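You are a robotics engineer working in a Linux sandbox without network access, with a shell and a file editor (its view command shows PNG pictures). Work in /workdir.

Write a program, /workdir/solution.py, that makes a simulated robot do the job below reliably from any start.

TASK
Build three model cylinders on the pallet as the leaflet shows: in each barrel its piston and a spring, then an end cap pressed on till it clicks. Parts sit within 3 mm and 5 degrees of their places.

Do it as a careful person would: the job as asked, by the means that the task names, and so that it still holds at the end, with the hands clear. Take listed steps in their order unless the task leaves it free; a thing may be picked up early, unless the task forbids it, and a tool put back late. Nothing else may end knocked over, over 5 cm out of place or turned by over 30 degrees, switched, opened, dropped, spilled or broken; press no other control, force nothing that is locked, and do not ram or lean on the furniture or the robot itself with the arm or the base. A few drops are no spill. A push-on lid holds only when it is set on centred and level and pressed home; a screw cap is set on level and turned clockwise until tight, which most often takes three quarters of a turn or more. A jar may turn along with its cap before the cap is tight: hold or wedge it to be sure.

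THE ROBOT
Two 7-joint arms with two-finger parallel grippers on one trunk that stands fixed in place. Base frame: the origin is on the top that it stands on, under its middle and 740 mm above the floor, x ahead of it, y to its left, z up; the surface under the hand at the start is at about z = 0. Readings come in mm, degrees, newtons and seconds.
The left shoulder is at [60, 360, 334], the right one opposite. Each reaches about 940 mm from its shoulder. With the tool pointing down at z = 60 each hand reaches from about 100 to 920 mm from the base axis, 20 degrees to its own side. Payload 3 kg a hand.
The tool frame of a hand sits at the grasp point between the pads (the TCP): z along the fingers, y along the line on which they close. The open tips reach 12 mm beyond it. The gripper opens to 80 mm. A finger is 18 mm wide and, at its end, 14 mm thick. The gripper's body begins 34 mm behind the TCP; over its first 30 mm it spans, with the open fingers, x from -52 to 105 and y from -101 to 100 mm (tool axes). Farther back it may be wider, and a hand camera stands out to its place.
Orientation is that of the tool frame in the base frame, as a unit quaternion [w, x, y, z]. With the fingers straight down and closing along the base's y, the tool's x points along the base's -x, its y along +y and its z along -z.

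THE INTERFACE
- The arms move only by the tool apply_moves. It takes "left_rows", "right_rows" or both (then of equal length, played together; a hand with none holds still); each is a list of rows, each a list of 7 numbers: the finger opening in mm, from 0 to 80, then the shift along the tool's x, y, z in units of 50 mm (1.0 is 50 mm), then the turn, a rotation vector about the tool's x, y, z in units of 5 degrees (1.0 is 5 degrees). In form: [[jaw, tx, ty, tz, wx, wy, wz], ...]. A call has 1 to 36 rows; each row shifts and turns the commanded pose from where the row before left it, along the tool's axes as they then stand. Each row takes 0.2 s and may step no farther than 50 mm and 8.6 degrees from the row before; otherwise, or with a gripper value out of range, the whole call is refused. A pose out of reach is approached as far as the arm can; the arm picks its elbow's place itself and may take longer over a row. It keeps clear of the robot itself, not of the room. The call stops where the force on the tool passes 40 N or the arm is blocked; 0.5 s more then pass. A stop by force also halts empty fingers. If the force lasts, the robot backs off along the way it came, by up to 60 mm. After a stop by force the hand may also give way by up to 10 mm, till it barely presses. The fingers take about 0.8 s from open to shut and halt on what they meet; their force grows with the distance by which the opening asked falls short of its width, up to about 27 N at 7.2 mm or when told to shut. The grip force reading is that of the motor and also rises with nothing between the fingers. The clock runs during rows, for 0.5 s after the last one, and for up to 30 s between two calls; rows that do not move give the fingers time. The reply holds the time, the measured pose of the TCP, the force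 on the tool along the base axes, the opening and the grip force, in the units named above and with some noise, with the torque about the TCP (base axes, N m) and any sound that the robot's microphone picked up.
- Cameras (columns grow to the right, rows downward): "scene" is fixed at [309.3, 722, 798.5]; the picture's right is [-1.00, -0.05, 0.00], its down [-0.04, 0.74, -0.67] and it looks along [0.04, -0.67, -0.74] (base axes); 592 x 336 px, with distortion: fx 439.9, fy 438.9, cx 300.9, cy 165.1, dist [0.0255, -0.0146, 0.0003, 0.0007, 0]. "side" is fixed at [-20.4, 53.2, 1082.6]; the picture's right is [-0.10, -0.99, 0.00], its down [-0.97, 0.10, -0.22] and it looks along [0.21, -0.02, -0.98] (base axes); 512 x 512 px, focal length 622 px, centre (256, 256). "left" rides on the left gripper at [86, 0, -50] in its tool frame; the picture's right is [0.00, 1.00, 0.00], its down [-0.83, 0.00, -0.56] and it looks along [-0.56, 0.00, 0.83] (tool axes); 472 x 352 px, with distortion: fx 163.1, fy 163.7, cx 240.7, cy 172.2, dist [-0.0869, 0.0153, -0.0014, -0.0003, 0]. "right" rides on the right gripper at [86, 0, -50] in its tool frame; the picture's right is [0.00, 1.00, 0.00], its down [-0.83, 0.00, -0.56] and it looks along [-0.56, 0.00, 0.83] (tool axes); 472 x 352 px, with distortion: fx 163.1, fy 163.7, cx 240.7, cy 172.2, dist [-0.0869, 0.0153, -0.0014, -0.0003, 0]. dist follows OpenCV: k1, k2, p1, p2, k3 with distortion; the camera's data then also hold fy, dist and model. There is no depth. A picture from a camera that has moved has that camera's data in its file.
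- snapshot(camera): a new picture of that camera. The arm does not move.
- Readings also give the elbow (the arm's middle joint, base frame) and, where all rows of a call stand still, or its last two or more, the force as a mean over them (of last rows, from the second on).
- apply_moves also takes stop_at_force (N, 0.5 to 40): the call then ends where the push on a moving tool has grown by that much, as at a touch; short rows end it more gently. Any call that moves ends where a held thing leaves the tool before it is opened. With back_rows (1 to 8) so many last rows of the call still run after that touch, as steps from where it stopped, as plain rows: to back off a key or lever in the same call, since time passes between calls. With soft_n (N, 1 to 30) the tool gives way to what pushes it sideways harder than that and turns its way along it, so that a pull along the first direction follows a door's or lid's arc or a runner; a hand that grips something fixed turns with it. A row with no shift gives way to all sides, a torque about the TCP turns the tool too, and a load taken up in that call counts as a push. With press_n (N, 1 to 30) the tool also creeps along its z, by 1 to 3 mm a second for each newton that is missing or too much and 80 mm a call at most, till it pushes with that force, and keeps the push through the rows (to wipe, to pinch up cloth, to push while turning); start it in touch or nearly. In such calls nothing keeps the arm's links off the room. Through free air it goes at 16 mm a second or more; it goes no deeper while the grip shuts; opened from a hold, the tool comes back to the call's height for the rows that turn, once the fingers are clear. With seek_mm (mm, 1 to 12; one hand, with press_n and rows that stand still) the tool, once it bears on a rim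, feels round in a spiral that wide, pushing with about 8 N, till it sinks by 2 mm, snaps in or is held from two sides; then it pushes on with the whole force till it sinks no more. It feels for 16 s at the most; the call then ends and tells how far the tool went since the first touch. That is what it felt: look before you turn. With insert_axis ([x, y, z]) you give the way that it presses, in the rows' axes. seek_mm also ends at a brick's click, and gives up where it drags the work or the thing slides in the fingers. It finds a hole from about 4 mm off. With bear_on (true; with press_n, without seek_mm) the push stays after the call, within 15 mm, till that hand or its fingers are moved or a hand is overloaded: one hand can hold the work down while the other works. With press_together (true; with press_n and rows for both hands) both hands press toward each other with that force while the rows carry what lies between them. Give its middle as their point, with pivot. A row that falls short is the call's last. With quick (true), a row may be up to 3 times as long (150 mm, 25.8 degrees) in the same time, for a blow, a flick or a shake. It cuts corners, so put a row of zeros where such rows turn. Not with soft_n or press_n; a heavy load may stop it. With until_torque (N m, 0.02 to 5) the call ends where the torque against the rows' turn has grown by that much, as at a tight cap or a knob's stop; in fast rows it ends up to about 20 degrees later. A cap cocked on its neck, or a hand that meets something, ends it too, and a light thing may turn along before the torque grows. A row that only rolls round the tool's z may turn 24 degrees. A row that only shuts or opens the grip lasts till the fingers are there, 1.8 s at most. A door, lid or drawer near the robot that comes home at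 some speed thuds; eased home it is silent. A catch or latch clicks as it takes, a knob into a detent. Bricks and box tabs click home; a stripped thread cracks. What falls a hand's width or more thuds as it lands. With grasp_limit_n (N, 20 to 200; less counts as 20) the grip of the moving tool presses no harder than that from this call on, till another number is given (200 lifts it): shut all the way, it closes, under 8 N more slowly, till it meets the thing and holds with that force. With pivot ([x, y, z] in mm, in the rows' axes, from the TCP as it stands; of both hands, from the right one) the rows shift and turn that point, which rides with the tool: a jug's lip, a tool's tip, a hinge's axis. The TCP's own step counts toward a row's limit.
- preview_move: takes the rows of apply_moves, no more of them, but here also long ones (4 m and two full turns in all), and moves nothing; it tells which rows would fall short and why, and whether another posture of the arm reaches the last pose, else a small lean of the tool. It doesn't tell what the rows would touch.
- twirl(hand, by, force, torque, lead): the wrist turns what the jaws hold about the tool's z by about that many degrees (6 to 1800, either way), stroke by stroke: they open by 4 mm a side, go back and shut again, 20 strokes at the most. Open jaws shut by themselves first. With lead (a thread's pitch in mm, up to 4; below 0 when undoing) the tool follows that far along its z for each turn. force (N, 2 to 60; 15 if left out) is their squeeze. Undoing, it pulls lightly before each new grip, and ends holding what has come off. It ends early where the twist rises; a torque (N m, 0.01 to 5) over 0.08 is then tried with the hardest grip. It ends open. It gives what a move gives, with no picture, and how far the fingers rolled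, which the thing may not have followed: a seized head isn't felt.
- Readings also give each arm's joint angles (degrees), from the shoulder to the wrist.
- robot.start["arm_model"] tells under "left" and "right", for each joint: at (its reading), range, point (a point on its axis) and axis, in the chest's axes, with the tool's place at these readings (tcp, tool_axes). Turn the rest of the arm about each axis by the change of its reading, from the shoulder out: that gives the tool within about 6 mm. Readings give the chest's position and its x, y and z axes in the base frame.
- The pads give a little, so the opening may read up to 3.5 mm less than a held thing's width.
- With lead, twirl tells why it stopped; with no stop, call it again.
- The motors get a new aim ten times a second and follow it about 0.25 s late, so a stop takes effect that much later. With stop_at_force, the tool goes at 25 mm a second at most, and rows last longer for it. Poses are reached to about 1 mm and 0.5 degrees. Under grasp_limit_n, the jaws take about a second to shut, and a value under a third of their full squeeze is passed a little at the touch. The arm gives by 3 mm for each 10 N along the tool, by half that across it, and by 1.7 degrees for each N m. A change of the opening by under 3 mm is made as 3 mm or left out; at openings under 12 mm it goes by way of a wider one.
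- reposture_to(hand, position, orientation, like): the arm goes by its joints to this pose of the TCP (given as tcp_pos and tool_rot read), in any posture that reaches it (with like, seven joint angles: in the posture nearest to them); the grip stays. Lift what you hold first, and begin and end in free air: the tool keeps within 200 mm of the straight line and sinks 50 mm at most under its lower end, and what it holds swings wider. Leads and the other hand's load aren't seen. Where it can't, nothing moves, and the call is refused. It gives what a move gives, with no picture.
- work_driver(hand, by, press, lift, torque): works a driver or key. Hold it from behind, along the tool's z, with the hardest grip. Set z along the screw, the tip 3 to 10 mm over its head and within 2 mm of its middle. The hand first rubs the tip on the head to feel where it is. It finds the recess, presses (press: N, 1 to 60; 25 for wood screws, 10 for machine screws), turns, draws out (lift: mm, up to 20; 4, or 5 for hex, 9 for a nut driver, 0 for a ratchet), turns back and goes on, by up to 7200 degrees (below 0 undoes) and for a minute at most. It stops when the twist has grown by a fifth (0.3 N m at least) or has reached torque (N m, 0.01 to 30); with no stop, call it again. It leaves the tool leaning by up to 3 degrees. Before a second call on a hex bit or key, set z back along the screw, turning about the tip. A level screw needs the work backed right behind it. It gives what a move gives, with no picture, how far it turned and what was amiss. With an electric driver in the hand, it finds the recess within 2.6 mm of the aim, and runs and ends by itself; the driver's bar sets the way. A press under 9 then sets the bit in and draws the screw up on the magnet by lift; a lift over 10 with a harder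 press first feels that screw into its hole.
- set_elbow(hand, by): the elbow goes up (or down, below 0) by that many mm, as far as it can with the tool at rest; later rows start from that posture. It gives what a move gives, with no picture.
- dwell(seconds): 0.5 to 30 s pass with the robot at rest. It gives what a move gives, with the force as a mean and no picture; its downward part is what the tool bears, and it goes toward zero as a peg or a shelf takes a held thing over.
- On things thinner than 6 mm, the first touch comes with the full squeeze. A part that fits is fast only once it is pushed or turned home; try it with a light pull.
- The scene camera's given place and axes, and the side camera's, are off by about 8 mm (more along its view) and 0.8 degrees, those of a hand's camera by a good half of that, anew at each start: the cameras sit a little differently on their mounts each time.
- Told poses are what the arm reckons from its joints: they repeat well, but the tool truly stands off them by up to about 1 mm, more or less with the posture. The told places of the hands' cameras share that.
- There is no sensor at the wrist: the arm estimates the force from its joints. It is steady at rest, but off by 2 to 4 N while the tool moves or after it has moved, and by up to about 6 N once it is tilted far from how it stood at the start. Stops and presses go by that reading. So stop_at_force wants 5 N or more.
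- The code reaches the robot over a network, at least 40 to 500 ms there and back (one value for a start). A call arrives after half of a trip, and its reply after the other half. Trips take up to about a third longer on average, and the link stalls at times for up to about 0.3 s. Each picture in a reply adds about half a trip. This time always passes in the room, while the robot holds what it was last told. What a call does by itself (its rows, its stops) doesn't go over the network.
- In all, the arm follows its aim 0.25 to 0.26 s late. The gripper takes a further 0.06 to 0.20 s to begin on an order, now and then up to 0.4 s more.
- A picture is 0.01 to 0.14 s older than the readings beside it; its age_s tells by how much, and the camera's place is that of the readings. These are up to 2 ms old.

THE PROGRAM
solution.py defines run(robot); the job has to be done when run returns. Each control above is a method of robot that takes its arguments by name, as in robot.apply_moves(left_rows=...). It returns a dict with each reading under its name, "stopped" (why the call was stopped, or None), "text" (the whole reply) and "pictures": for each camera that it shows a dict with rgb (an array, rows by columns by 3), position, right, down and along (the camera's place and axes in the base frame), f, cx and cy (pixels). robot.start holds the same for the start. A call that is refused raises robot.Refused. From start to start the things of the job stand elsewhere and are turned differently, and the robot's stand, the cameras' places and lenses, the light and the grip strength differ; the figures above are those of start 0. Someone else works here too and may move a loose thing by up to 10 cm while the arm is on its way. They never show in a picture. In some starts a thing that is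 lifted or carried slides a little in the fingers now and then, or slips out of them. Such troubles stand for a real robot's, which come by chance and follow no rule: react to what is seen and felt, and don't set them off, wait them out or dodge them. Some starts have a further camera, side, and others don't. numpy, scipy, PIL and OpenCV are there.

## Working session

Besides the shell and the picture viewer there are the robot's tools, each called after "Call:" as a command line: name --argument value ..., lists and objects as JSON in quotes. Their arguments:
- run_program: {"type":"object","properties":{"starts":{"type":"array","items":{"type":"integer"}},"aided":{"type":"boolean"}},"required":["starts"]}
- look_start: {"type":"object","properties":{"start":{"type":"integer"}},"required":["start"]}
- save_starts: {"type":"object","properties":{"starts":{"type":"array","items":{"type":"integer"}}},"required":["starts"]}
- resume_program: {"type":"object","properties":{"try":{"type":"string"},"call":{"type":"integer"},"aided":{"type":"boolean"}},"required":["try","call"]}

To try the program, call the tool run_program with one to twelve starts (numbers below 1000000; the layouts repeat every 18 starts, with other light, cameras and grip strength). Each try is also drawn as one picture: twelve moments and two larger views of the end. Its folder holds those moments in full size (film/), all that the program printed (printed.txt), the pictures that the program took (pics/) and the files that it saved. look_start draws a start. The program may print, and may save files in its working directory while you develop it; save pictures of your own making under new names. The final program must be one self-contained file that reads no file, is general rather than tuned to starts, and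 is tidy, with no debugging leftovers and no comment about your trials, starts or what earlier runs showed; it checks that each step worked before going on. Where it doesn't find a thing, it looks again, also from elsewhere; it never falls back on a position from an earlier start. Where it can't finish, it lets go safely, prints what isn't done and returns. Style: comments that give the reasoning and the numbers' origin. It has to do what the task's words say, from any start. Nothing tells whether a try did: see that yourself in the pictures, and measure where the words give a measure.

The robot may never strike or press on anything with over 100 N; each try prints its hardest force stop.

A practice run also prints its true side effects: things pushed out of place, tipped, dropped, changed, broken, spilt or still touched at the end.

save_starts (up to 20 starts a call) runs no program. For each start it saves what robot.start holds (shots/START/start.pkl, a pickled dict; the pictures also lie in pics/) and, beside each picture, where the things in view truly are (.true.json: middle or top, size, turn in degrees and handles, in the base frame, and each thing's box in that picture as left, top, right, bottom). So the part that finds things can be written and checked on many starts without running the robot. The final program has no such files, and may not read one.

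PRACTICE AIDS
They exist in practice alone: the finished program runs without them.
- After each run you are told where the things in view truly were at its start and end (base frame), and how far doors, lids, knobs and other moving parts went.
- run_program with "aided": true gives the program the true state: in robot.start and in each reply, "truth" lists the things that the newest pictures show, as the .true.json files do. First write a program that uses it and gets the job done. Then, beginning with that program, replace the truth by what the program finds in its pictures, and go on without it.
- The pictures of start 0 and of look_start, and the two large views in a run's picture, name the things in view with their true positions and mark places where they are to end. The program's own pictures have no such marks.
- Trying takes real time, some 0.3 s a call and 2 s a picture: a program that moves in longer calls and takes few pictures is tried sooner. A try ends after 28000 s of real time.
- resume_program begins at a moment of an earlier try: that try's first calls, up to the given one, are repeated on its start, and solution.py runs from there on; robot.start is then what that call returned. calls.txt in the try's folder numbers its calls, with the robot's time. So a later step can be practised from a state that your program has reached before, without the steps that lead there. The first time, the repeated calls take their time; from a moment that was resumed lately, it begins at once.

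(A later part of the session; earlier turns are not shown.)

```bash
cd /workdir && cat src/30_arm.py src/45_pilot.py
```

```text
# --------------------------------------------------------------------------
# One arm
# --------------------------------------------------------------------------

CAMERA_AT = np.array([86.0, 0.0, -50.0])    # tool frame, as documented
ROWS_PER_CALL = 36
ROW_TURN = 8.0                              # a row may turn 8.6 degrees
TOUCH = 7.0                                 # the force reading wanders by up to 4 N
FIRM = 12.0                                 # more than a part that merely rubs


def tip_depth(pitch):
    """How far the lowest corner of a finger (18 wide, 12 long) is under the TCP."""
    angle = np.radians(pitch)
    return 12 * np.cos(angle) + 9 * abs(np.sin(angle))


def aimed(camera, yaw, pitch):
    """The tool pose that puts the hand's camera at the given point."""
    pose = Pose(np.asarray(camera, float), yaw, pitch)
    return pose.shifted(-pose.rot @ CAMERA_AT)


class Arm:
    """Moves one arm, and knows which poses it can take with ease."""

    def __init__(self, robot, name):
        self.robot, self.name = robot, name
        self.side = 1 if name == "left" else -1
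        self.reply = robot.start
        self.jaw = float(np.clip(self.read("grip_width"), 0, 80))
        self.held = None                # a Part in the tool frame
        self.lens_fix = np.zeros(6)     # see View
        self.pallet = None              # the pallet's Frame as this arm reckons
        self.parked = False
        self.snaps = 0                  # heard while this arm was at work
        model = robot.start["arm_model"][name]
        self.model = {key: np.array(value, float) for key, value in model.items()}
        self.chest = np.array(robot.start["chest position"], float)
        self.shoulder = self.chest + self.model["point"][1]

    def read(self, what):
        return self.reply[f"{self.name}_{what}"]

    @property
    def pos(self):
        return np.array(self.read("tcp_pos"), float)

    @property
    def rot(self):
        return Rotation.from_quat(np.roll(self.read("tool_rot"), -1)).as_matrix()

    @property
    def pose(self):
        rot = self.rot
        # The last joint tells which turn of the yaw the hand is in.
        wound = self.azimuth(self.pos) + self.side * self.read("joint angles")[6]
        yaw = wound + wrapped(bearing(rot[:, 1]) - 90 - wound)
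        return Pose(self.pos, yaw, np.degrees(np.arctan2(rot[2, 0], -rot[2, 2])))

    def azimuth(self, point):
        return bearing(point - self.shoulder)

    def radius(self, point):
        return np.linalg.norm(flat(point - self.shoulder))

    def windings(self, yaw, point):
        """The turns of this yaw that the last joint (-209 to 119) allows there."""
        return [turn for turn in wrapped(yaw) + np.array([-360, 0, 360])
                if -195 <= self.side * (turn - self.azimuth(point)) <= 105]

    # ---- kinematics

    def chain(self, angles):
        """The joints' points and axes, and the tool's place and axes."""
        rot, shift, points, axes = np.eye(3), self.chest, [], []
        for point, axis, by in zip(self.model["point"], self.model["axis"],
                                   angles - self.model["at"]):
            points.append(rot @ point + shift)
            axes.append(rot @ unit(axis))
            turn = turn_by(axes[-1] * by)
            rot, shift = turn @ rot, turn @ (shift - points[-1]) + points[-1]
        return (np.array(points), np.array(axes), rot @ self.model["tcp"] + shift,
                rot @ self.model["tool_axes"].T)

    def posture(self, pose):
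        """Joint angles and points for the pose with the elbow up, or None."""
        goal = pose.rot
        azimuth = self.azimuth(pose.backed(200).pos)
        angles = np.array([-self.side * azimuth, 20, 0, 130, 0, 40,
                           self.side * (pose.yaw - azimuth)])
        free = [0, 1, 3, 4, 5, 6]       # joint 3 at zero keeps the elbow up
        for _ in range(40):
            points, axes, pos, rot = self.chain(angles)
            # 300 mm weigh as much as a radian.
            miss = np.r_[(pose.pos - pos) / 300, np.radians(turn_of(goal @ rot.T))]
            if np.linalg.norm(miss) < 0.005:
                return angles, points
            rates = np.c_[np.cross(axes, pos - points) / 300, axes][free]
            step = rates @ np.linalg.solve(rates.T @ rates + 0.001 * np.eye(6), miss)
            angles[free] += np.degrees(step) / max(1, np.abs(step).max() / 0.4)
        return None

    def strain(self, angles):
        """0 for an easy posture, 1 and more where a joint is nearly at its end.

        Near an end the arm swings its elbow out or flips its wrist, and then
        its links are no longer where they were planned to be. Joint 4 counts
        as straight at 30 degrees, and joint 5 as flipping at 110.
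        """
        low, high = self.model["range"].T.copy()
        low[3], low[4], high[4] = 30, -110, 110
        room = np.minimum(angles - low, high - angles).min()
        return max(0.0, (14 - room) / 10)

    # ---- commands

    def rows(self, poses):
        pos, rot, rows = self.pos, self.rot, []
        for pose in poses:
            rows.append([self.jaw, *(rot.T @ (pose.pos - pos) / 50),
                         *(turn_of(rot.T @ pose.rot) / 5)])
            pos, rot = pose.pos, pose.rot
        return [[float(value) for value in row] for row in rows]

    def play(self, rows, **options):
        """Play rows; True unless something stopped them."""
        for start in range(0, len(rows), ROWS_PER_CALL):
            batch = {f"{self.name}_rows": rows[start:start + ROWS_PER_CALL]}
            self.reply = self.robot.apply_moves(**batch, **options)
            self.snaps += "snap" in self.reply["text"]
            stopped = self.reply["stopped"] or ""
            if self.held and ("left the tool" in stopped or self.is_empty):
                self.held = None
                raise Lost
            if stopped:
                return False
        return True

    def follow(self, path, step=40.0):
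        """Go through the poses, which are taken to be in free air."""
        self.parked = False
        done = self.play(self.rows(subdivided([self.pose, *path], step, ROW_TURN)))
        if not done or np.linalg.norm(self.pos - path[-1].pos) > 6:
            raise Hindered

    @property
    def elbow_is_out(self):
        """Joint 3 stays within 40 degrees unless the arm had to swing its elbow."""
        return abs(self.read("joint angles")[2]) > 45

    def raise_elbow(self):
        """The arm keeps a swung elbow, and later winds its shoulder up with it."""
        if self.elbow_is_out:
            with suppress(self.robot.Refused):
                self.reply = self.robot.set_elbow(hand=self.name, by=300)

    def reposture(self, pose):
        """Go to the pose by the joints, into the posture with the elbow up."""
        self.parked = False
        self.reply = self.robot.reposture_to(
            hand=self.name, position=pose.pos.tolist(), like=self.posture(pose)[0].tolist(),
            orientation=np.roll(Rotation.from_matrix(pose.rot).as_quat(), 1).tolist())

    def allows(self, path):
        """Whether the robot's own check passes the path."""
        poses = subdivided([self.pose, *path], 200, 45)[:ROWS_PER_CALL]
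        reply = self.robot.preview_move(**{f"{self.name}_rows": self.rows(poses)})
        return "fall short" not in reply["text"]

    def slide(self, shifts, step, **options):
        """Shift the tool by each of `shifts` in turn, without turning it."""
        rows = []
        for shift in shifts:
            count = max(1, int(np.ceil(np.linalg.norm(shift) / step)))
            move = self.rot.T @ shift / count / 50
            rows += [[self.jaw, *map(float, move), 0.0, 0.0, 0.0]] * count
        return self.play(rows, **options)

    def open_to(self, width):
        self.jaw = float(width)
        self.slide([np.zeros(3)], 1)

    def line_up(self, goal, lift=6):
        """Bring the TCP within 0.3 mm of the upright line through `goal`.

        Joint friction swallows small steps, and leaves an error that depends
        on the way the arm last went. So each correction is made on a short
        way up, and ends going down, as the insertion will.
        """
        for _ in range(4):
            miss = goal - self.pos
            if np.linalg.norm(miss[:2]) < 0.3:
                return
            if not self.slide([miss + lift * UP, -lift * UP, np.zeros(3)], 6, stop_at_force=FIRM):
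                raise Hindered

    def grips(self, shape):
        """The pads give, so a held part reads up to 3.5 mm under its width."""
        return -4.5 < self.read("grip_width") - shape.width < 1.5

    @property
    def is_empty(self):
        """Whether the fingers have shut on nothing. The thinnest grip reads 6.5 mm."""
        return self.read("grip_width") < 4

    @property
    def holds_askew(self):
        """Whether the held part points along the closing line, more or less."""
        return abs(self.held.axis[1]) > 0.3

    @property
    def upright_pitch(self):
        """The pitch at which the held part stands upright."""
        return np.degrees(np.arctan2(self.held.axis[0], -self.held.axis[2]))

    def carried(self):
        """The held part in the base frame."""
        return self.held.moved(self.rot, self.pos)

    def take(self, part):
        """Note the part, given in the base frame, as being in the hand."""
        self.held = part.moved(self.rot.T, -self.rot.T @ self.pos)
        if not self.holds_askew:
            # The pads turn it square to their closing line.
            self.held.axis = unit(self.held.axis * [1, 0, 1])

    def placing(self, foot, yaw, pitch):
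        """The pose that puts the held part's foot at the given point."""
        pose = Pose(foot, yaw, pitch)
        return pose.shifted(-pose.rot @ self.held.foot)

    def look(self):
        picture = self.robot.snapshot(camera=self.name)["pictures"][self.name]
        return View(picture, self)



class Pilot:
    """Brings the hands from place to place. Only one arm is out at a time."""

    def __init__(self, arms, room):
        self.arms, self.room = arms, room

    @staticmethod
    def ready_pose(arm):
        """High over the arm's own side, well above the leaflet."""
        return Pose(flat(arm.shoulder) + [380, 0, 370], 0.0, 0.0)

    def way(self, arm, goal, *onward):
        """A free path to the goal and on that the robot's own check passes, or None."""
        paths = ([*path, *onward] for path in islice(self.room.routes(arm, goal), 5))
        return next(filter(arm.allows, paths), None)

    def travel(self, arm, goal, *onward):
        """Go to the goal and on through further poses; False if there is no way."""
        arm.raise_elbow()
        path = self.way(arm, goal, *onward)
        if path:
            arm.follow(path)
        return bool(path)

    def reach(self, arm, goal, *onward):
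        if not self.travel(arm, goal, *onward):
            raise Hindered

    def overhead(self, arm, point, pose, heights):
        """Bring the camera straight above the point, else the hand near `pose`.

        From above, a wrong idea of heights doesn't shift what is measured.
        At a negative pitch the camera would not see straight down.
        """
        for height in heights:
            above = aimed(flat(point), pose.yaw, max(pose.pitch, 0)).at_height(height)
            if self.room.strain(arm, above) < 1 and self.travel(arm, above):
                return
        self.reach(arm, pose.backed(70))

    def withdraw(self, arm):
        """Bring the hand to its ready pose, from wherever it is.

        Close to the robot's own feet the way up may be barred till the hand
        has moved a little aside.
        """
        ready = self.ready_pose(arm)
        for aside in ((0, 0, 0), (0, 0, 60), (60, 0, 20), (0, 60, 20), (0, -60, 20)):
            nudge = [arm.pose, arm.pose.shifted(aside)]
            with suppress(Hindered):
                if any(aside) and self.room.is_free(arm, nudge) and arm.allows(nudge):
                    arm.follow(nudge)
                if self.travel(arm, ready):
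                    break
        if arm.elbow_is_out or np.linalg.norm(arm.pos - ready.pos) > 10:
            arm.reposture(ready)

    def recover(self):
        """After a mishap, draw the hand back the way it came and start afresh."""
        for arm in self.arms:
            if not arm.parked:
                with suppress(Hindered):
                    arm.follow([self.room.risen(arm.pose, 150)], step=20)
                self.withdraw(arm)

    def park(self, arm):
        """Stand the arm up over its own foot, out of the other's way."""
        if not arm.parked:
            self.withdraw(arm)
            high = flat(arm.shoulder) + [230, 50 * arm.side, 720]
            arm.follow([Pose(high, 12.0 * arm.side, -30.0)], step=48)
            arm.parked = True

    def use(self, arm):
        for other in self.arms:
            if other is not arm:
                self.park(other)
        if arm.parked:
            arm.follow([self.ready_pose(arm)], step=48)

    def in_turn(self):
        """Bring out each arm in turn, beginning with the one that is out."""
        for arm in sorted(self.arms, key=lambda arm: arm.parked):
            self.use(arm)
            yield arm

    def pictures(self, arm, poses):
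        return [arm.look() for pose in poses if self.travel(arm, pose)]


# --------------------------------------------------------------------------
# Choosing how to take and to put
# --------------------------------------------------------------------------

Grasp = namedtuple("Grasp", "arm part pose")
# A family of grasps: its pitches, the best first; for a lying part the hand's
# turns from across it; and the hold. Where room is short, a shallow hold keeps
# the hand higher, and a nip at the part's near edge keeps it farther back.
DEEP, SHALLOW, NIP = "deep", "shallow", "nip"
Style = namedtuple("Style", "pitches turns hold", defaults=((), DEEP))

# Fingers straight down are best. Near an arm's foot or the leaflet only a
# pitched hand fits. Beyond -29 and 53 degrees the camera or the plug would
# meet the table, unless the part is a tall one.
STRAIGHT = Style((0,))
LEANING = Style((8, -8, 15, -15))
ANY_PITCH = (0, 8, -8, 15, -15, 22, -22, 29, -29, 36, 42, 48, 53, 59, 65, 71, -36, -42)
STANDING_STYLES = (Style(ANY_PITCH[:5]), Style(ANY_PITCH[5:9]), Style(ANY_PITCH[9:11]),
                   Style(ANY_PITCH[11:13]), Style(ANY_PITCH[13:]),
                   Style(ANY_PITCH, hold=SHALLOW), Style(ANY_PITCH, hold=NIP))
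# A fallen part is taken at one end of that range and stood up at the other,
# for which the fingers have to close across it. Failing that, it is taken by
# its ends or even askew, and laid down in a better place.
UPRIGHTING = Style((53, 48, -29), (0, -8, 8))
FALLEN_STYLES = (UPRIGHTING, Style((42, -22), (0, -8, 8)), Style(ANY_PITCH, range(0, 360, 90)),
                 Style(ANY_PITCH, range(0, 360, 10), SHALLOW),
                 Style(ANY_PITCH, range(0, 360, 10), NIP))


def opening(part, pose):
    """The jaws' width on the way to a part: 7 mm to spare on each side."""
    closing = pose.rot[:, 1]
    if abs(part.axis @ closing) < 0.2 and (pose.pos - part.foot) @ part.axis > 12:
        return part.shape.width + 14
    return 2 * np.abs((part.hull() - pose.pos) @ closing).max() + 14


def letting_go(shape):
    return shape.width + 10


def grasp_pose(part, yaw, pitch, hold):
    """The pose for taking the part."""
    lean = abs(np.sin(np.radians(pitch)))
    back = turn_by(UP * yaw)[:, 0] * (1 if pitch > 0 else -1)   # level, from tips to wrist
    if part.lying:
        # Past the middle, the fingers clear a piston's disc. Their tips must
        # get under the line along which a round part is widest.
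        point = part.foot + part.axis * part.height * 0.55
        if hold == NIP:
            along = part.axis @ back
            point = part.middle + (np.sign(along) * part.axis * (part.height / 2 - 5)
                                   if abs(along) > 0.5 else back * (part.shape.width / 2 - 5))
        tips = point[2] - (tip_depth(pitch) if hold == DEEP else 2.5)
    else:
        point = part.middle + 5 * back * (hold == NIP)
        tips = {DEEP: part.lowest + part.shape.grip - 12, SHALLOW: part.highest - 7,
                NIP: part.highest - 7 - 12 * lean}[hold]
    # The pallet's height is known less well than the table's.
    height = max(tips, part.lowest + (2.5 if part.lowest < 5 else 5.5)) + tip_depth(pitch)
    # A pitched finger's lowest corner lies ahead of the TCP, so the TCP keeps
    # back to bring that corner to the point.
    return Pose(flat(point) + 11 * lean ** 2 * back + height * UP, yaw, pitch)


def grasp_poses(arm, part, pitch, style):
    """At turn 0 the hand points at a lying part's foot, so that tilting back raises its top."""
    turns = range(0, 360, 10)
    if part.lying:
        turns = bearing(part.axis) + 180 * (pitch < 0) + np.array(style.turns)
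    return [grasp_pose(part, yaw, pitch, style.hold)
            for turn in turns for yaw in arm.windings(turn, part.foot)]


class Planner:
    """Finds poses that the hand fits into and the arm takes with ease."""

    def __init__(self, arms, room):
        self.arms, self.room = arms, room
        self.failed = []        # (arm, pose)

    def failures(self, arm, pose):
        return sum(other is arm and np.linalg.norm(pose.pos - bad.pos) < 25
                   and abs(pose.yaw - bad.yaw) < 25 and abs(pose.pitch - bad.pitch) < 10
                   for other, bad in self.failed)

    def options(self, arm, poses, jaw, obstacles, held=None, least=CLEAR):
        """(cost, pose) for the best few of the poses, cheapest first."""
        rated = []
        for pose in poses:
            room = min(clearance(pose.backed(by), jaw, obstacles, held) for by in (0, 25, 70))
            failures = self.failures(arm, pose)
            if room >= least and failures < 3:
                twist = abs(pose.yaw - arm.azimuth(pose.pos) * 0.7)
                rated.append(((ROOMY - room) / 8 + twist / 150 + failures, pose))
        strained = ((cost, max(self.room.strain(arm, pose.backed(by)) for by in (0, 70)), pose)
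                    for cost, pose in sorted(rated, key=first))
        easy = ((cost + strain, pose) for cost, strain, pose in strained if strain < 1)
        return sorted(islice(easy, 6), key=first)

    def grasps(self, parts, arms, style, least=CLEAR, to_come=()):
        """The ways to take one of the parts, best first."""
        found = []
        for part, arm, pitch in product(parts, arms, style.pitches):
            if arm.radius(part.foot) < 900:
                poses = grasp_poses(arm, part, pitch, style)
                jaw = max((opening(part, pose) for pose in poses), default=0)
                # A part that lies on the pallet is in the way, so it goes first.
                effort = (arm.radius(part.foot) / 600 + 0.3 * arm.parked
                          + style.pitches.index(pitch) / 8 - 2 * (part.lowest > 5))
                obstacles = np.vstack([self.room.obstacles(but=[part]), *to_come])
                found += [(cost + effort, Grasp(arm, part, pose))
                          for cost, pose in self.options(arm, poses, jaw, obstacles, least=least)]
        return [grasp for _, grasp in sorted(found, key=first)]

    def hemmed_in(self):
        """The parts that no hand would get at with ease, once the cylinders stand."""
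        room = self.room
        # 2 mm more than the usual balls, since a part may be seen a little elsewhere then.
        cylinders = [balls(site.seated(room.pallet, kind).hull(), 3.5)
                     for site in room.sites for kind in site.kinds]
        return [part for part in room.loose
                if np.linalg.norm(part.foot - room.pallet.origin) < 230
                and not any(self.grasps([part], self.arms, style, to_come=cylinders)
                            for style in STANDING_STYLES if style.hold == DEEP)]

    def grasp_groups(self, site):
        """Groups of grasps for what the site wants; the later ones need more steps.

        Before anything is built, the parts that would be hemmed in are moved.
        """
        hemmed_in = [] if self.room.built() else self.hemmed_in()
        for style in STANDING_STYLES:
            yield self.grasps(hemmed_in, self.arms, style)
        parts = [part for part in self.room.loose if part.kind == site.wanted]
        standing = [part for part in parts if part.standing]
        fallen = [part for part in parts if not part.standing]
        builders = self.builders(site)
        for least in (CLEAR, TIGHT):
            for style in FALLEN_STYLES:
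                yield self.grasps(fallen, self.arms, style, least)
            for style in (STRAIGHT, LEANING):
                yield self.grasps(standing, builders, style, least)
            for style in STANDING_STYLES:
                yield self.grasps(standing, self.arms, style, least)

    def insertions(self, arm, site, pitch):
        """The hand's poses at the end of putting in what the site wants, best first."""
        part = site.seated(arm.pallet)
        # A spring is let go above its seat, when the tips are at the barrel's rim.
        tips = max(part.foot[2] + part.shape.grip - 12, RIM + 1 if site.parts else 0)
        pos = flat(part.foot) + UP * (tips + tip_depth(pitch))
        poses = [Pose(pos, yaw, pitch) for turn in range(0, 360, 15)
                 for yaw in arm.windings(turn + arm.pallet.yaw, pos)]
        obstacles = self.room.obstacles(but=site.parts)
        return [pose for _, pose in self.options(arm, poses, letting_go(part.shape), obstacles)]

    def builders(self, site):
        return [arm for arm in self.arms if self.insertions(arm, site, 0.0)]

    @staticmethod
    def resting_pitches(arm):
        """Pitches for setting the held part down, best first.

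        Let go within 25 degrees of upright, any part settles on its foot; a
        cap does within 45. If the hand can't tilt that far, it had better lie
        squarely than topple. The taller a part, the worse is a fall.
        """
        def cost(pitch):
            part = arm.held.moved(Pose(None, 0, pitch).rot, 0)
            tilt = abs(wrapped(pitch - arm.upright_pitch))
            fall = max(0, hand_depth(pitch) + 2.5 + part.lowest)
            steady = 45 if part.shape is CAP else 25
            return (min(tilt, steady + abs(tilt - 90), steady + 15 + abs(tilt - 180))
                    + fall * part.height / 12)

        if arm.holds_askew:
            return [arm.pose.pitch]
        return sorted([np.clip(arm.upright_pitch, -42, 60), *range(-42, 61, 6)], key=cost)

    def free_spots(self, arm, takers):
        """Open places on the table that one of the takers reaches well, nearest first.

        They keep away from the arms' feet, and from where the part came from.
        """
        obstacles = self.room.obstacles()
        spots = lattice((140, -500, 0), (400, 0, 0), (0, 1000, 0), spacing=35)
        spots = [spot for spot in spots
                 if min(other.radius(spot) for other in self.arms) > 300
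                 and any(370 < taker.radius(spot) < 780 for taker in takers)
                 and np.linalg.norm(spot - flat(arm.pos)) > 80
                 and (np.linalg.norm(obstacles[:, :2] - spot[:2], axis=1)
                      - obstacles[:, 3]).min() > 55]
        return sorted(spots, key=lambda spot: np.linalg.norm(spot - flat(arm.pos)))

    def set_downs(self, arm, site):
        """(pose, Part as it will rest) for places from where the part can go on."""
        held, jaw, obstacles = arm.held, letting_go(arm.held.shape), self.room.obstacles()
        builders = self.builders(site) or self.arms
        for pitch in self.resting_pitches(arm)[:4]:
            upright = (Pose(None, 0, pitch).rot @ held.axis)[2] > 0.7
            takers, style = (builders, STRAIGHT) if upright else (self.arms, UPRIGHTING)
            for spot in self.free_spots(arm, takers)[:30]:
                poses = []
                for turn in range(0, 360, 20):
                    part = held.moved(Pose(None, turn, pitch).rot, 0)
                    pos = spot - flat(part.middle) + UP * max(-part.lowest, hand_depth(pitch) + 2.5)
                    poses += [Pose(pos, yaw, pitch) for yaw in arm.windings(turn, spot)]
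                for _, pose in self.options(arm, poses, jaw, obstacles, held)[:2]:
                    pointing = pose.rot @ held.axis
                    axis = max(resting_axes(held.shape), key=lambda axis: axis @ pointing)
                    resting = Part(held.kind, spot, axis).resting_at(spot)
                    if self.grasps([resting], takers, style):
                        yield pose, resting
```

```bash
cd /workdir && cat src/50_job.py
```

```text
# --------------------------------------------------------------------------
# The job
# --------------------------------------------------------------------------

# Places of the camera for a look over one arm's half of the table: x, y to
# the arm's side, and yaw to that side. The overview is taken from 360 mm,
# which keeps the fingers above the leaflet while its place is unknown.
OVERVIEW = ((385, 380, 0), (330, 190, -15), (330, 10, -20))
SWEEP = ((385, 420, 0), (290, 440, 15), (260, 520, 65), (260, 230, -30), (385, 220, 0),
         (385, 20, -10), (220, 50, -25), (230, 60, -80))
SECOND_SWEEP = ((430, 560, 20), (200, 560, 50), (330, 330, 0), (440, 290, -20),
                (300, 130, -10), (230, 200, -90), (170, 0, -45))
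# Views round a point: yaw, pitch, and the camera's way back from it and over it.
ROUND_VIEWS = ((0, 0, 60, 150), (-60, 0, 50, 130), (-35, 28, 15, 160), (0, 30, 10, 170),
               (60, 0, 50, 130), (35, -10, 60, 130), (0, 0, 40, 110))

# Parts go in if they are within 1.5 mm. After a miss, the places round about
# are tried, first toward and away from the camera, where sight is least sure.
PECKS = ((0, 0), (-1.5, 0), (1.5, 0), (0, 1.5), (0, -1.5), (-3, 0), (3, 0))

# A part takes 2 steps, or 4 if it has to be set down between, and 4 more for
# each fall.
STEPS_PER_PART = 24


def sweep_poses(arm, places, height):
    return [aimed((x, y * arm.side, height), yaw * arm.side, 15) for x, y, yaw in places]


def poses_round(arm, point):
    poses = []
    for yaw, pitch, back, height in ROUND_VIEWS:
        yaw = yaw * arm.side + arm.azimuth(point) * 0.7
        poses.append(aimed(point + turn_by(UP * yaw) @ [-back, 0, height], yaw, pitch))
    return poses


class Job:

    def __init__(self, robot):
        self.robot = robot
        self.arms = [Arm(robot, "left"), Arm(robot, "right")]
        self.room = Room(self.arms)
        self.pilot = Pilot(self.arms, self.room)
        self.planner = Planner(self.arms, self.room)
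        self.aim = None             # (arm, pose) of the step under way
        self.unfound = Counter()    # what the last search didn't find
        self.begun = False          # whether any part has been reached for
        self.fruitless = 0          # times in a row that there was nothing to take

    # ---- looking

    def survey(self):
        """Find the pallet and the leaflet, learn how the cameras sit, find the parts."""
        for arm in self.arms:
            arm.follow([self.room.risen(arm.pose, 370)])
        views = []
        for places in (OVERVIEW, SWEEP, SECOND_SWEEP):
            for arm in self.pilot.in_turn():
                views += self.pilot.pictures(arm, sweep_poses(arm, places, 360))
            pallet, leaflet = find_pallet(views), find_leaflet(views)
            if pallet and leaflet:
                break
        else:
            raise Trouble("the pallet or the leaflet is not to be found")
        self.room.furnish(pallet, leaflet)
        for arm in self.pilot.in_turn():
            self.calibrate(arm, pallet)
        middle = np.mean([arm.pallet.origin for arm in self.arms], axis=0)
        self.room.furnish(Frame(middle, self.arms[0].pallet.yaw), find_leaflet(views) or leaflet)
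        self.search()

    def calibrate(self, arm, pallet):
        """Picture the pallet from several sides, till the pictures agree."""
        for higher in (0, 20, 40):
            top = pallet.origin + (PALLET_TOP + higher) * UP
            views = self.pilot.pictures(arm, poses_round(arm, top))
            if len(views) >= 4:
                lens_fix, seen, share = fit_camera(views, pallet)
                # A good fit puts over nine tenths of the edges in place.
                if share > 0.75:
                    arm.lens_fix, arm.pallet = lens_fix, seen
                    return
        raise Trouble(f"the {arm.name} hand's camera doesn't make out the pallet")

    def search(self):
        """Find the loose parts anew; from more places if some aren't found at first."""
        room, views, known = self.room, [], self.room.loose
        for places, height in ((SWEEP, 290), (SECOND_SWEEP, 290 - 20 * self.fruitless)):
            for arm in self.pilot.in_turn():
                views += self.pilot.pictures(arm, sweep_poses(arm, places, height))
            room.first_views = room.first_views or list(views)
            room.loose, scan, doubts = [], Scan(views, room), 0
            for part in scan.candidates():
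                if self.is_as_expected(part, known):
                    room.loose.append(part)
                elif doubts < 4:
                    doubts += not self.examine(part, scan)
            known, self.unfound = known + room.loose, room.missing()
            if not self.unfound:
                return

    def is_as_expected(self, part, known):
        """Whether the part stands where it stood, or the work hasn't begun."""
        return part.standing and part.lowest < 5 and (not self.begun or any(
            other.kind == part.kind and other.standing
            and np.linalg.norm(other.foot - part.foot) < 6 for other in known))

    def examine(self, guess, scan=None):
        """Look at a place from close by and all round; note the part if it is there.

        Where the hand has no room for that, the scan's pictures have to do.
        """
        self.room.loose.append(guess)
        views = []
        for arm in self.pilot.in_turn():
            for higher in (10, 60):
                if len(views) < 4:
                    views += self.pilot.pictures(arm, poses_round(arm, guess.middle + higher * UP))
            if len(views) >= 3:
                break
        else:
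            views += scan.nearest_views(guess.middle) if scan else []
        part = views and recognise(views, guess, self.room, scan.bears_out if scan else bool)
        self.room.loose[-1:] = [part] if part else []
        return bool(part)

    # ---- taking

    def fetch(self, site):
        """Take a part of the kind that the site wants."""
        if self.fruitless or self.room.missing() - self.unfound:
            self.search()
        self.fruitless += 1
        for grasps in self.planner.grasp_groups(site):
            for arm in dict.fromkeys(grasp.arm for grasp in grasps):
                self.fruitless = 0
                self.pilot.use(arm)
                for _, part, pose in [grasp for grasp in grasps if grasp.arm is arm][:6]:
                    arm.jaw = opening(part, pose)
                    if self.pilot.way(arm, pose.backed(70), pose, self.room.risen(pose, 150)):
                        self.aim = arm, pose
                        self.pick(arm, part, pose)
                        if not arm.held:
                            self.planner.failed.append(self.aim)
                        return
                    self.planner.failed.append((arm, pose))
        if self.fruitless > 2:
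            self.fruitless = 0
            raise Trouble("it is not to be found, or lies where no hand fits")
        self.pilot.recover()

    def track(self, arm, part, views, within):
        """Look at the part again; False if it has moved too far for the plan to hold."""
        view = arm.look()
        if self.room.hides(part, view.eye):
            return True
        views.append(view)
        seen = sight_part(views, part)
        if seen is None:
            self.room.loose.remove(part)
            return False
        steady = np.linalg.norm(seen.middle - part.middle) < within and seen.axis @ part.axis > 0.99
        part.foot, part.axis = seen.foot, seen.axis
        return steady

    def pick(self, arm, part, pose):
        """Take the part, looking at it from above, from close by and between the fingers."""
        def aim():
            return pose.shifted(part.middle - expected)

        self.begun = True
        views, expected = [], part.middle
        self.pilot.overhead(arm, part.middle, pose, (75, 110, 150, 190))
        if not self.track(arm, part, views, 4):
            return
        # The tips stop 8 mm over the part before they go round it.
        over = part.highest + 8 + tip_depth(pose.pitch) - pose.pos[2]
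        over /= np.cos(np.radians(pose.pitch))
        self.pilot.reach(arm, aim().backed(70), aim().backed(over))
        if self.track(arm, part, views, 2.5):
            free = arm.slide([aim().pos - arm.pos], 3, stop_at_force=TOUCH)
            # Beside the robot's body the arm may stop a little short, which still leaves a hold.
            if np.linalg.norm(aim().pos - arm.pos) > (6 if free else 3):
                raise Hindered
            # Tilted back, the camera is now too near the table to tell distances.
            if pose.pitch < -10 or self.track(arm, part, views, 2.5):
                self.room.loose.remove(part)
                arm.open_to(0)
                if arm.grips(part.shape) or part.lying and not arm.is_empty:
                    arm.take(part)
                else:
                    arm.open_to(opening(part, pose) + 4)
        arm.follow([arm.pose.backed(70)], step=25)

    # ---- putting

    def release(self, arm, shape):
        arm.held = None
        arm.open_to(max(letting_go(shape), arm.read("grip_width") + 10))
        arm.follow([arm.pose.backed(60)], step=20)

    def put_down(self, arm, site):
        """Set the held part down where it can be taken in a better way."""
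        for pose, resting in islice(self.planner.set_downs(arm, site), 16):
            above = pose.shifted(40 * UP)
            if self.pilot.way(arm, above, pose, pose.backed(60), self.room.risen(pose, 150)):
                self.aim = arm, pose
                # The last 14 mm are felt, in case the part has slid down in the fingers.
                self.pilot.reach(arm, above, pose.shifted(14 * UP))
                arm.slide([(pose.pos[2] - 1 - arm.pos[2]) * UP], 2, stop_at_force=TOUCH)
                self.release(arm, resting.shape)
                return self.examine(resting)
            self.planner.failed.append((arm, pose))
        raise Hindered

    def stance(self, arm, site, pitch):
        """A pose at the site that the hand has a way to, or None."""
        for pose in self.planner.insertions(arm, site, pitch):
            if self.pilot.way(arm, pose.at_height(150), pose):
                self.aim = arm, pose
                return pose
            self.planner.failed.append((arm, pose))
        return None

    def any_stance(self, site):
        for arm in self.pilot.in_turn():
            pose = self.stance(arm, site, 0.0)
            if pose:
                return arm, pose
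        raise Hindered

    def sight_seat(self, arm, site, pose):
        """The wanted part where it belongs, as seen from above; None if the barrel is gone."""
        part = site.seated(arm.pallet)
        self.pilot.overhead(arm, part.foot, pose, (150, 190))
        view = arm.look()
        arm.held = sight_held(view, arm.held)
        if not site.parts:
            part.foot[:2] = sight_pocket(view, site, self.room.built())[:2]
            return part
        barrel = sight_part([view], site.parts[0])
        # A barrel has 1.3 mm of play in its pocket.
        if barrel is None or np.linalg.norm(flat(barrel.foot - part.foot)) > 4.5:
            site.parts.clear()
            return None
        part.foot[:2] = barrel.foot[:2]
        return part

    def insert(self, arm, site):
        """Put the held part in at the site; False if it is still in the hand."""
        if arm.held.kind != site.wanted or arm.holds_askew or abs(arm.upright_pitch) > 16:
            return False
        pose = self.stance(arm, site, arm.upright_pitch)
        seated = pose and self.sight_seat(arm, site, pose)
        if not seated:
            return False
        entry = max([PALLET_TOP] + [part.highest for part in site.parts])

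        def hovering(aside, gap):
            foot = flat(seated.foot) + turn_by(UP * pose.yaw) @ [*aside, entry + gap]
            return arm.placing(foot, pose.yaw, arm.upright_pitch)

        self.pilot.reach(arm, hovering((0, 0), 25), hovering((0, 0), 10))
        for aside in PECKS:
            arm.held = sight_held(arm.look(), arm.held)
            if abs(arm.upright_pitch - pose.pitch) > 12:
                break
            if abs(arm.upright_pitch - arm.pose.pitch) > 2:
                arm.follow([hovering(aside, 10)], step=10)
            arm.line_up(hovering(aside, 6).pos)
            if self.lower(arm, seated, entry):
                site.parts.append(seated)
                self.release(arm, seated.shape)
                self.check(arm, site, pose)
                return True
            arm.slide([(hovering(aside, 10).pos[2] - arm.pos[2]) * UP], 8)
        self.planner.failed.append((arm, pose))
        return False

    @staticmethod
    def lower(arm, seated, entry):
        """Lower the held part toward its seat; False if it stops short."""
        # A cap is only set on here: it is let go 1 mm over its catch.
        goal = RIM if seated.shape is CAP else seated.foot[2] - 1
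        if seated.shape is not BARREL:
            # The fingertips stay over the barrel's rim, and the part falls the rest.
            tips = arm.pos[2] - tip_depth(arm.pose.pitch)
            goal = max(goal, arm.carried().foot[2] - (tips - RIM - 1))
        for force in (TOUCH, FIRM):
            arm.slide([(goal - arm.carried().foot[2]) * UP], 2, stop_at_force=force)
            foot = arm.carried().foot[2]
            # A miss stops at least 4 mm short, on a pocket's edge.
            if foot - max(goal, seated.foot[2]) < 3:
                return True
            if foot > entry - 5:
                break
        return False

    def shows(self, arm, pose, part):
        """Whether the part is seen in its seat. Glare may hide it from one height."""
        for heights in ((115, 150), (145, 180)):
            self.pilot.overhead(arm, part.foot, pose, heights)
            if shows_seated(arm.look(), part):
                return True
        return False

    def check(self, arm, site, pose):
        """The part that was felt to go in must be seen there, or found nowhere else."""
        if not self.shows(arm, pose, site.parts[-1]):
            part = site.parts.pop()
            self.search()
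            if part.kind in self.unfound:
                site.parts.append(part)

    def seek_dropped(self, site):
        """Search for a part that fell. If it's nowhere else, it may have fallen in."""
        self.pilot.recover()
        self.search()
        if site.wanted in self.unfound:
            arm, pose = self.any_stance(site)
            part = site.seated(arm.pallet)
            if self.shows(arm, pose, part):
                site.parts.append(part)

    # ---- closing

    def sight_cap(self, arm, site, pose):
        """The middle of the pocket, and the way from there to the cap's axis."""
        cap = site.parts[-1]
        self.pilot.overhead(arm, cap.foot, pose, (115, 150))
        view = arm.look()
        pocket = sight_pocket(view, site, self.room.built())
        return pocket, flat((sight_part([view], cap) or cap).foot - pocket)

    def grip_cap(self, arm, point, yaw):
        """Grip a cap on its barrel by the upper half; False if there is none.

        The fingertips then stand 5 mm over the barrel's rim, which leaves room
        for the cap's way home and for the pads' give.
        """
        pose = Pose(flat(point) + (RIM + 18) * UP, yaw, 0.0)
        arm.jaw = letting_go(CAP)
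        self.pilot.reach(arm, pose.shifted(30 * UP), pose)
        arm.line_up(pose.pos)
        arm.open_to(0)
        return arm.grips(CAP)

    def has_clicked(self):
        """Whether more catches have been heard to take than caps are known to be home."""
        return sum(arm.snaps for arm in self.arms) > sum(site.clicked for site in self.room.sites)

    def press(self, arm):
        """Press the gripped cap home; True if it has clicked."""
        # Under load the arm also gives outward, by a quarter of its give along the tool.
        push = -UP - 0.25 * unit(flat(arm.pos - arm.shoulder))
        commanded = arm.pos
        # The catch takes about 15 N, which is 8 mm of command with the cap's own 2 mm.
        for depth in (10, 3, 3):
            pressed = arm.slide([push * depth], 2, stop_at_force=35)
            commanded = commanded + push * depth if pressed else arm.pos
            if not pressed or self.has_clicked() or arm.read("force")[2] > 32:
                break
        arm.slide([arm.pos - commanded], 2)
        return self.has_clicked()

    def centre(self, arm, site, pose):
        """Let go of the closed cylinder, and see to it that it stands mid-pocket.

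        Else the barrel's play there (1.3 mm), the piston's in the barrel (0.7)
        and the spring's on the rod (1.8) may add up to more than the 3 mm allowed.
        """
        for _ in range(3):
            let_go_at = arm.pos
            self.release(arm, CAP)
            _, off = self.sight_cap(arm, site, pose)
            if np.linalg.norm(off) < 0.6:
                return
            # Shut where they were opened, the fingers don't shift the cylinder.
            if self.grip_cap(arm, let_go_at, pose.yaw):
                with suppress(Hindered):
                    # The lift is half of the pocket's depth.
                    arm.line_up(arm.pos - np.clip(off, -1.3, 1.3), lift=3)
        self.release(arm, CAP)

    def close(self, site):
        """Press the cap till it clicks."""
        arm, pose = self.any_stance(site)
        pocket, _ = self.sight_cap(arm, site, pose)
        if not self.grip_cap(arm, pocket, pose.yaw):
            site.parts.pop()
        elif self.press(arm):
            site.clicked = True
            return self.centre(arm, site, pose)
        else:
            self.planner.failed.append(self.aim)
        return self.release(arm, CAP)

    # ---- one step, and all of them

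    def advance(self, site):
        """Do the next thing that the site needs."""
        holder = next((arm for arm in self.arms if arm.held), None)
        try:
            if holder:
                if not self.insert(holder, site):
                    self.put_down(holder, site)
            elif len(site.parts) == len(site.kinds):
                self.close(site)
            else:
                self.fetch(site)
        except Lost:
            self.seek_dropped(site)

    def attempt(self, step, *arguments):
        """Do a step. If a move fails, note the pose, get clear and return False."""
        self.aim = None
        try:
            step(*arguments)
            return True
        except (Hindered, self.robot.Refused):
            if self.aim:
                self.planner.failed.append(self.aim)
            with suppress(Hindered, Lost, self.robot.Refused):
                self.pilot.recover()
            return False

    def build(self):
        """Work layer by layer, as the leaflet's steps do."""
        if not any(self.attempt(self.survey) for _ in range(3)):
            raise Trouble("the arms can't get round the table")
        waiting, steps = list(self.room.sites), Counter()
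        while waiting:
            site = min(waiting, key=lambda site: site.layer)
            steps[site, site.layer] += 1
            try:
                if steps[site, site.layer] > STEPS_PER_PART:
                    raise Trouble("all tries failed")
                self.attempt(self.advance, site)
            except Trouble as trouble:
                print(f"Giving up on the {site.wanted} for the {site.kinds[0]}: {trouble}.")
                waiting.remove(site)
            if site.clicked:
                waiting.remove(site)

    def let_go(self, arm):
        """Set down what the hand still holds: on a free spot, else right below."""
        with suppress(Lost):
            if arm.held and not self.attempt(self.put_down, arm, self.room.sites[0]) and arm.held:
                arm.slide([-arm.carried().lowest * UP], 5, stop_at_force=TOUCH)
                self.attempt(self.release, arm, arm.held.shape)

    def finish(self):
        for arm in self.arms:
            self.let_go(arm)
        for arm in self.arms:
            self.attempt(self.pilot.park, arm)
        for site in self.room.sites:
            if not site.clicked:
                print(f"Not done: the cylinder with the {site.kinds[0]},",
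                      f"from its {site.wanted} on.")


def run(robot):
    job = Job(robot)
    try:
        job.build()
    except Trouble as trouble:
        print(f"Stopping: {trouble}.")
    job.finish()
```

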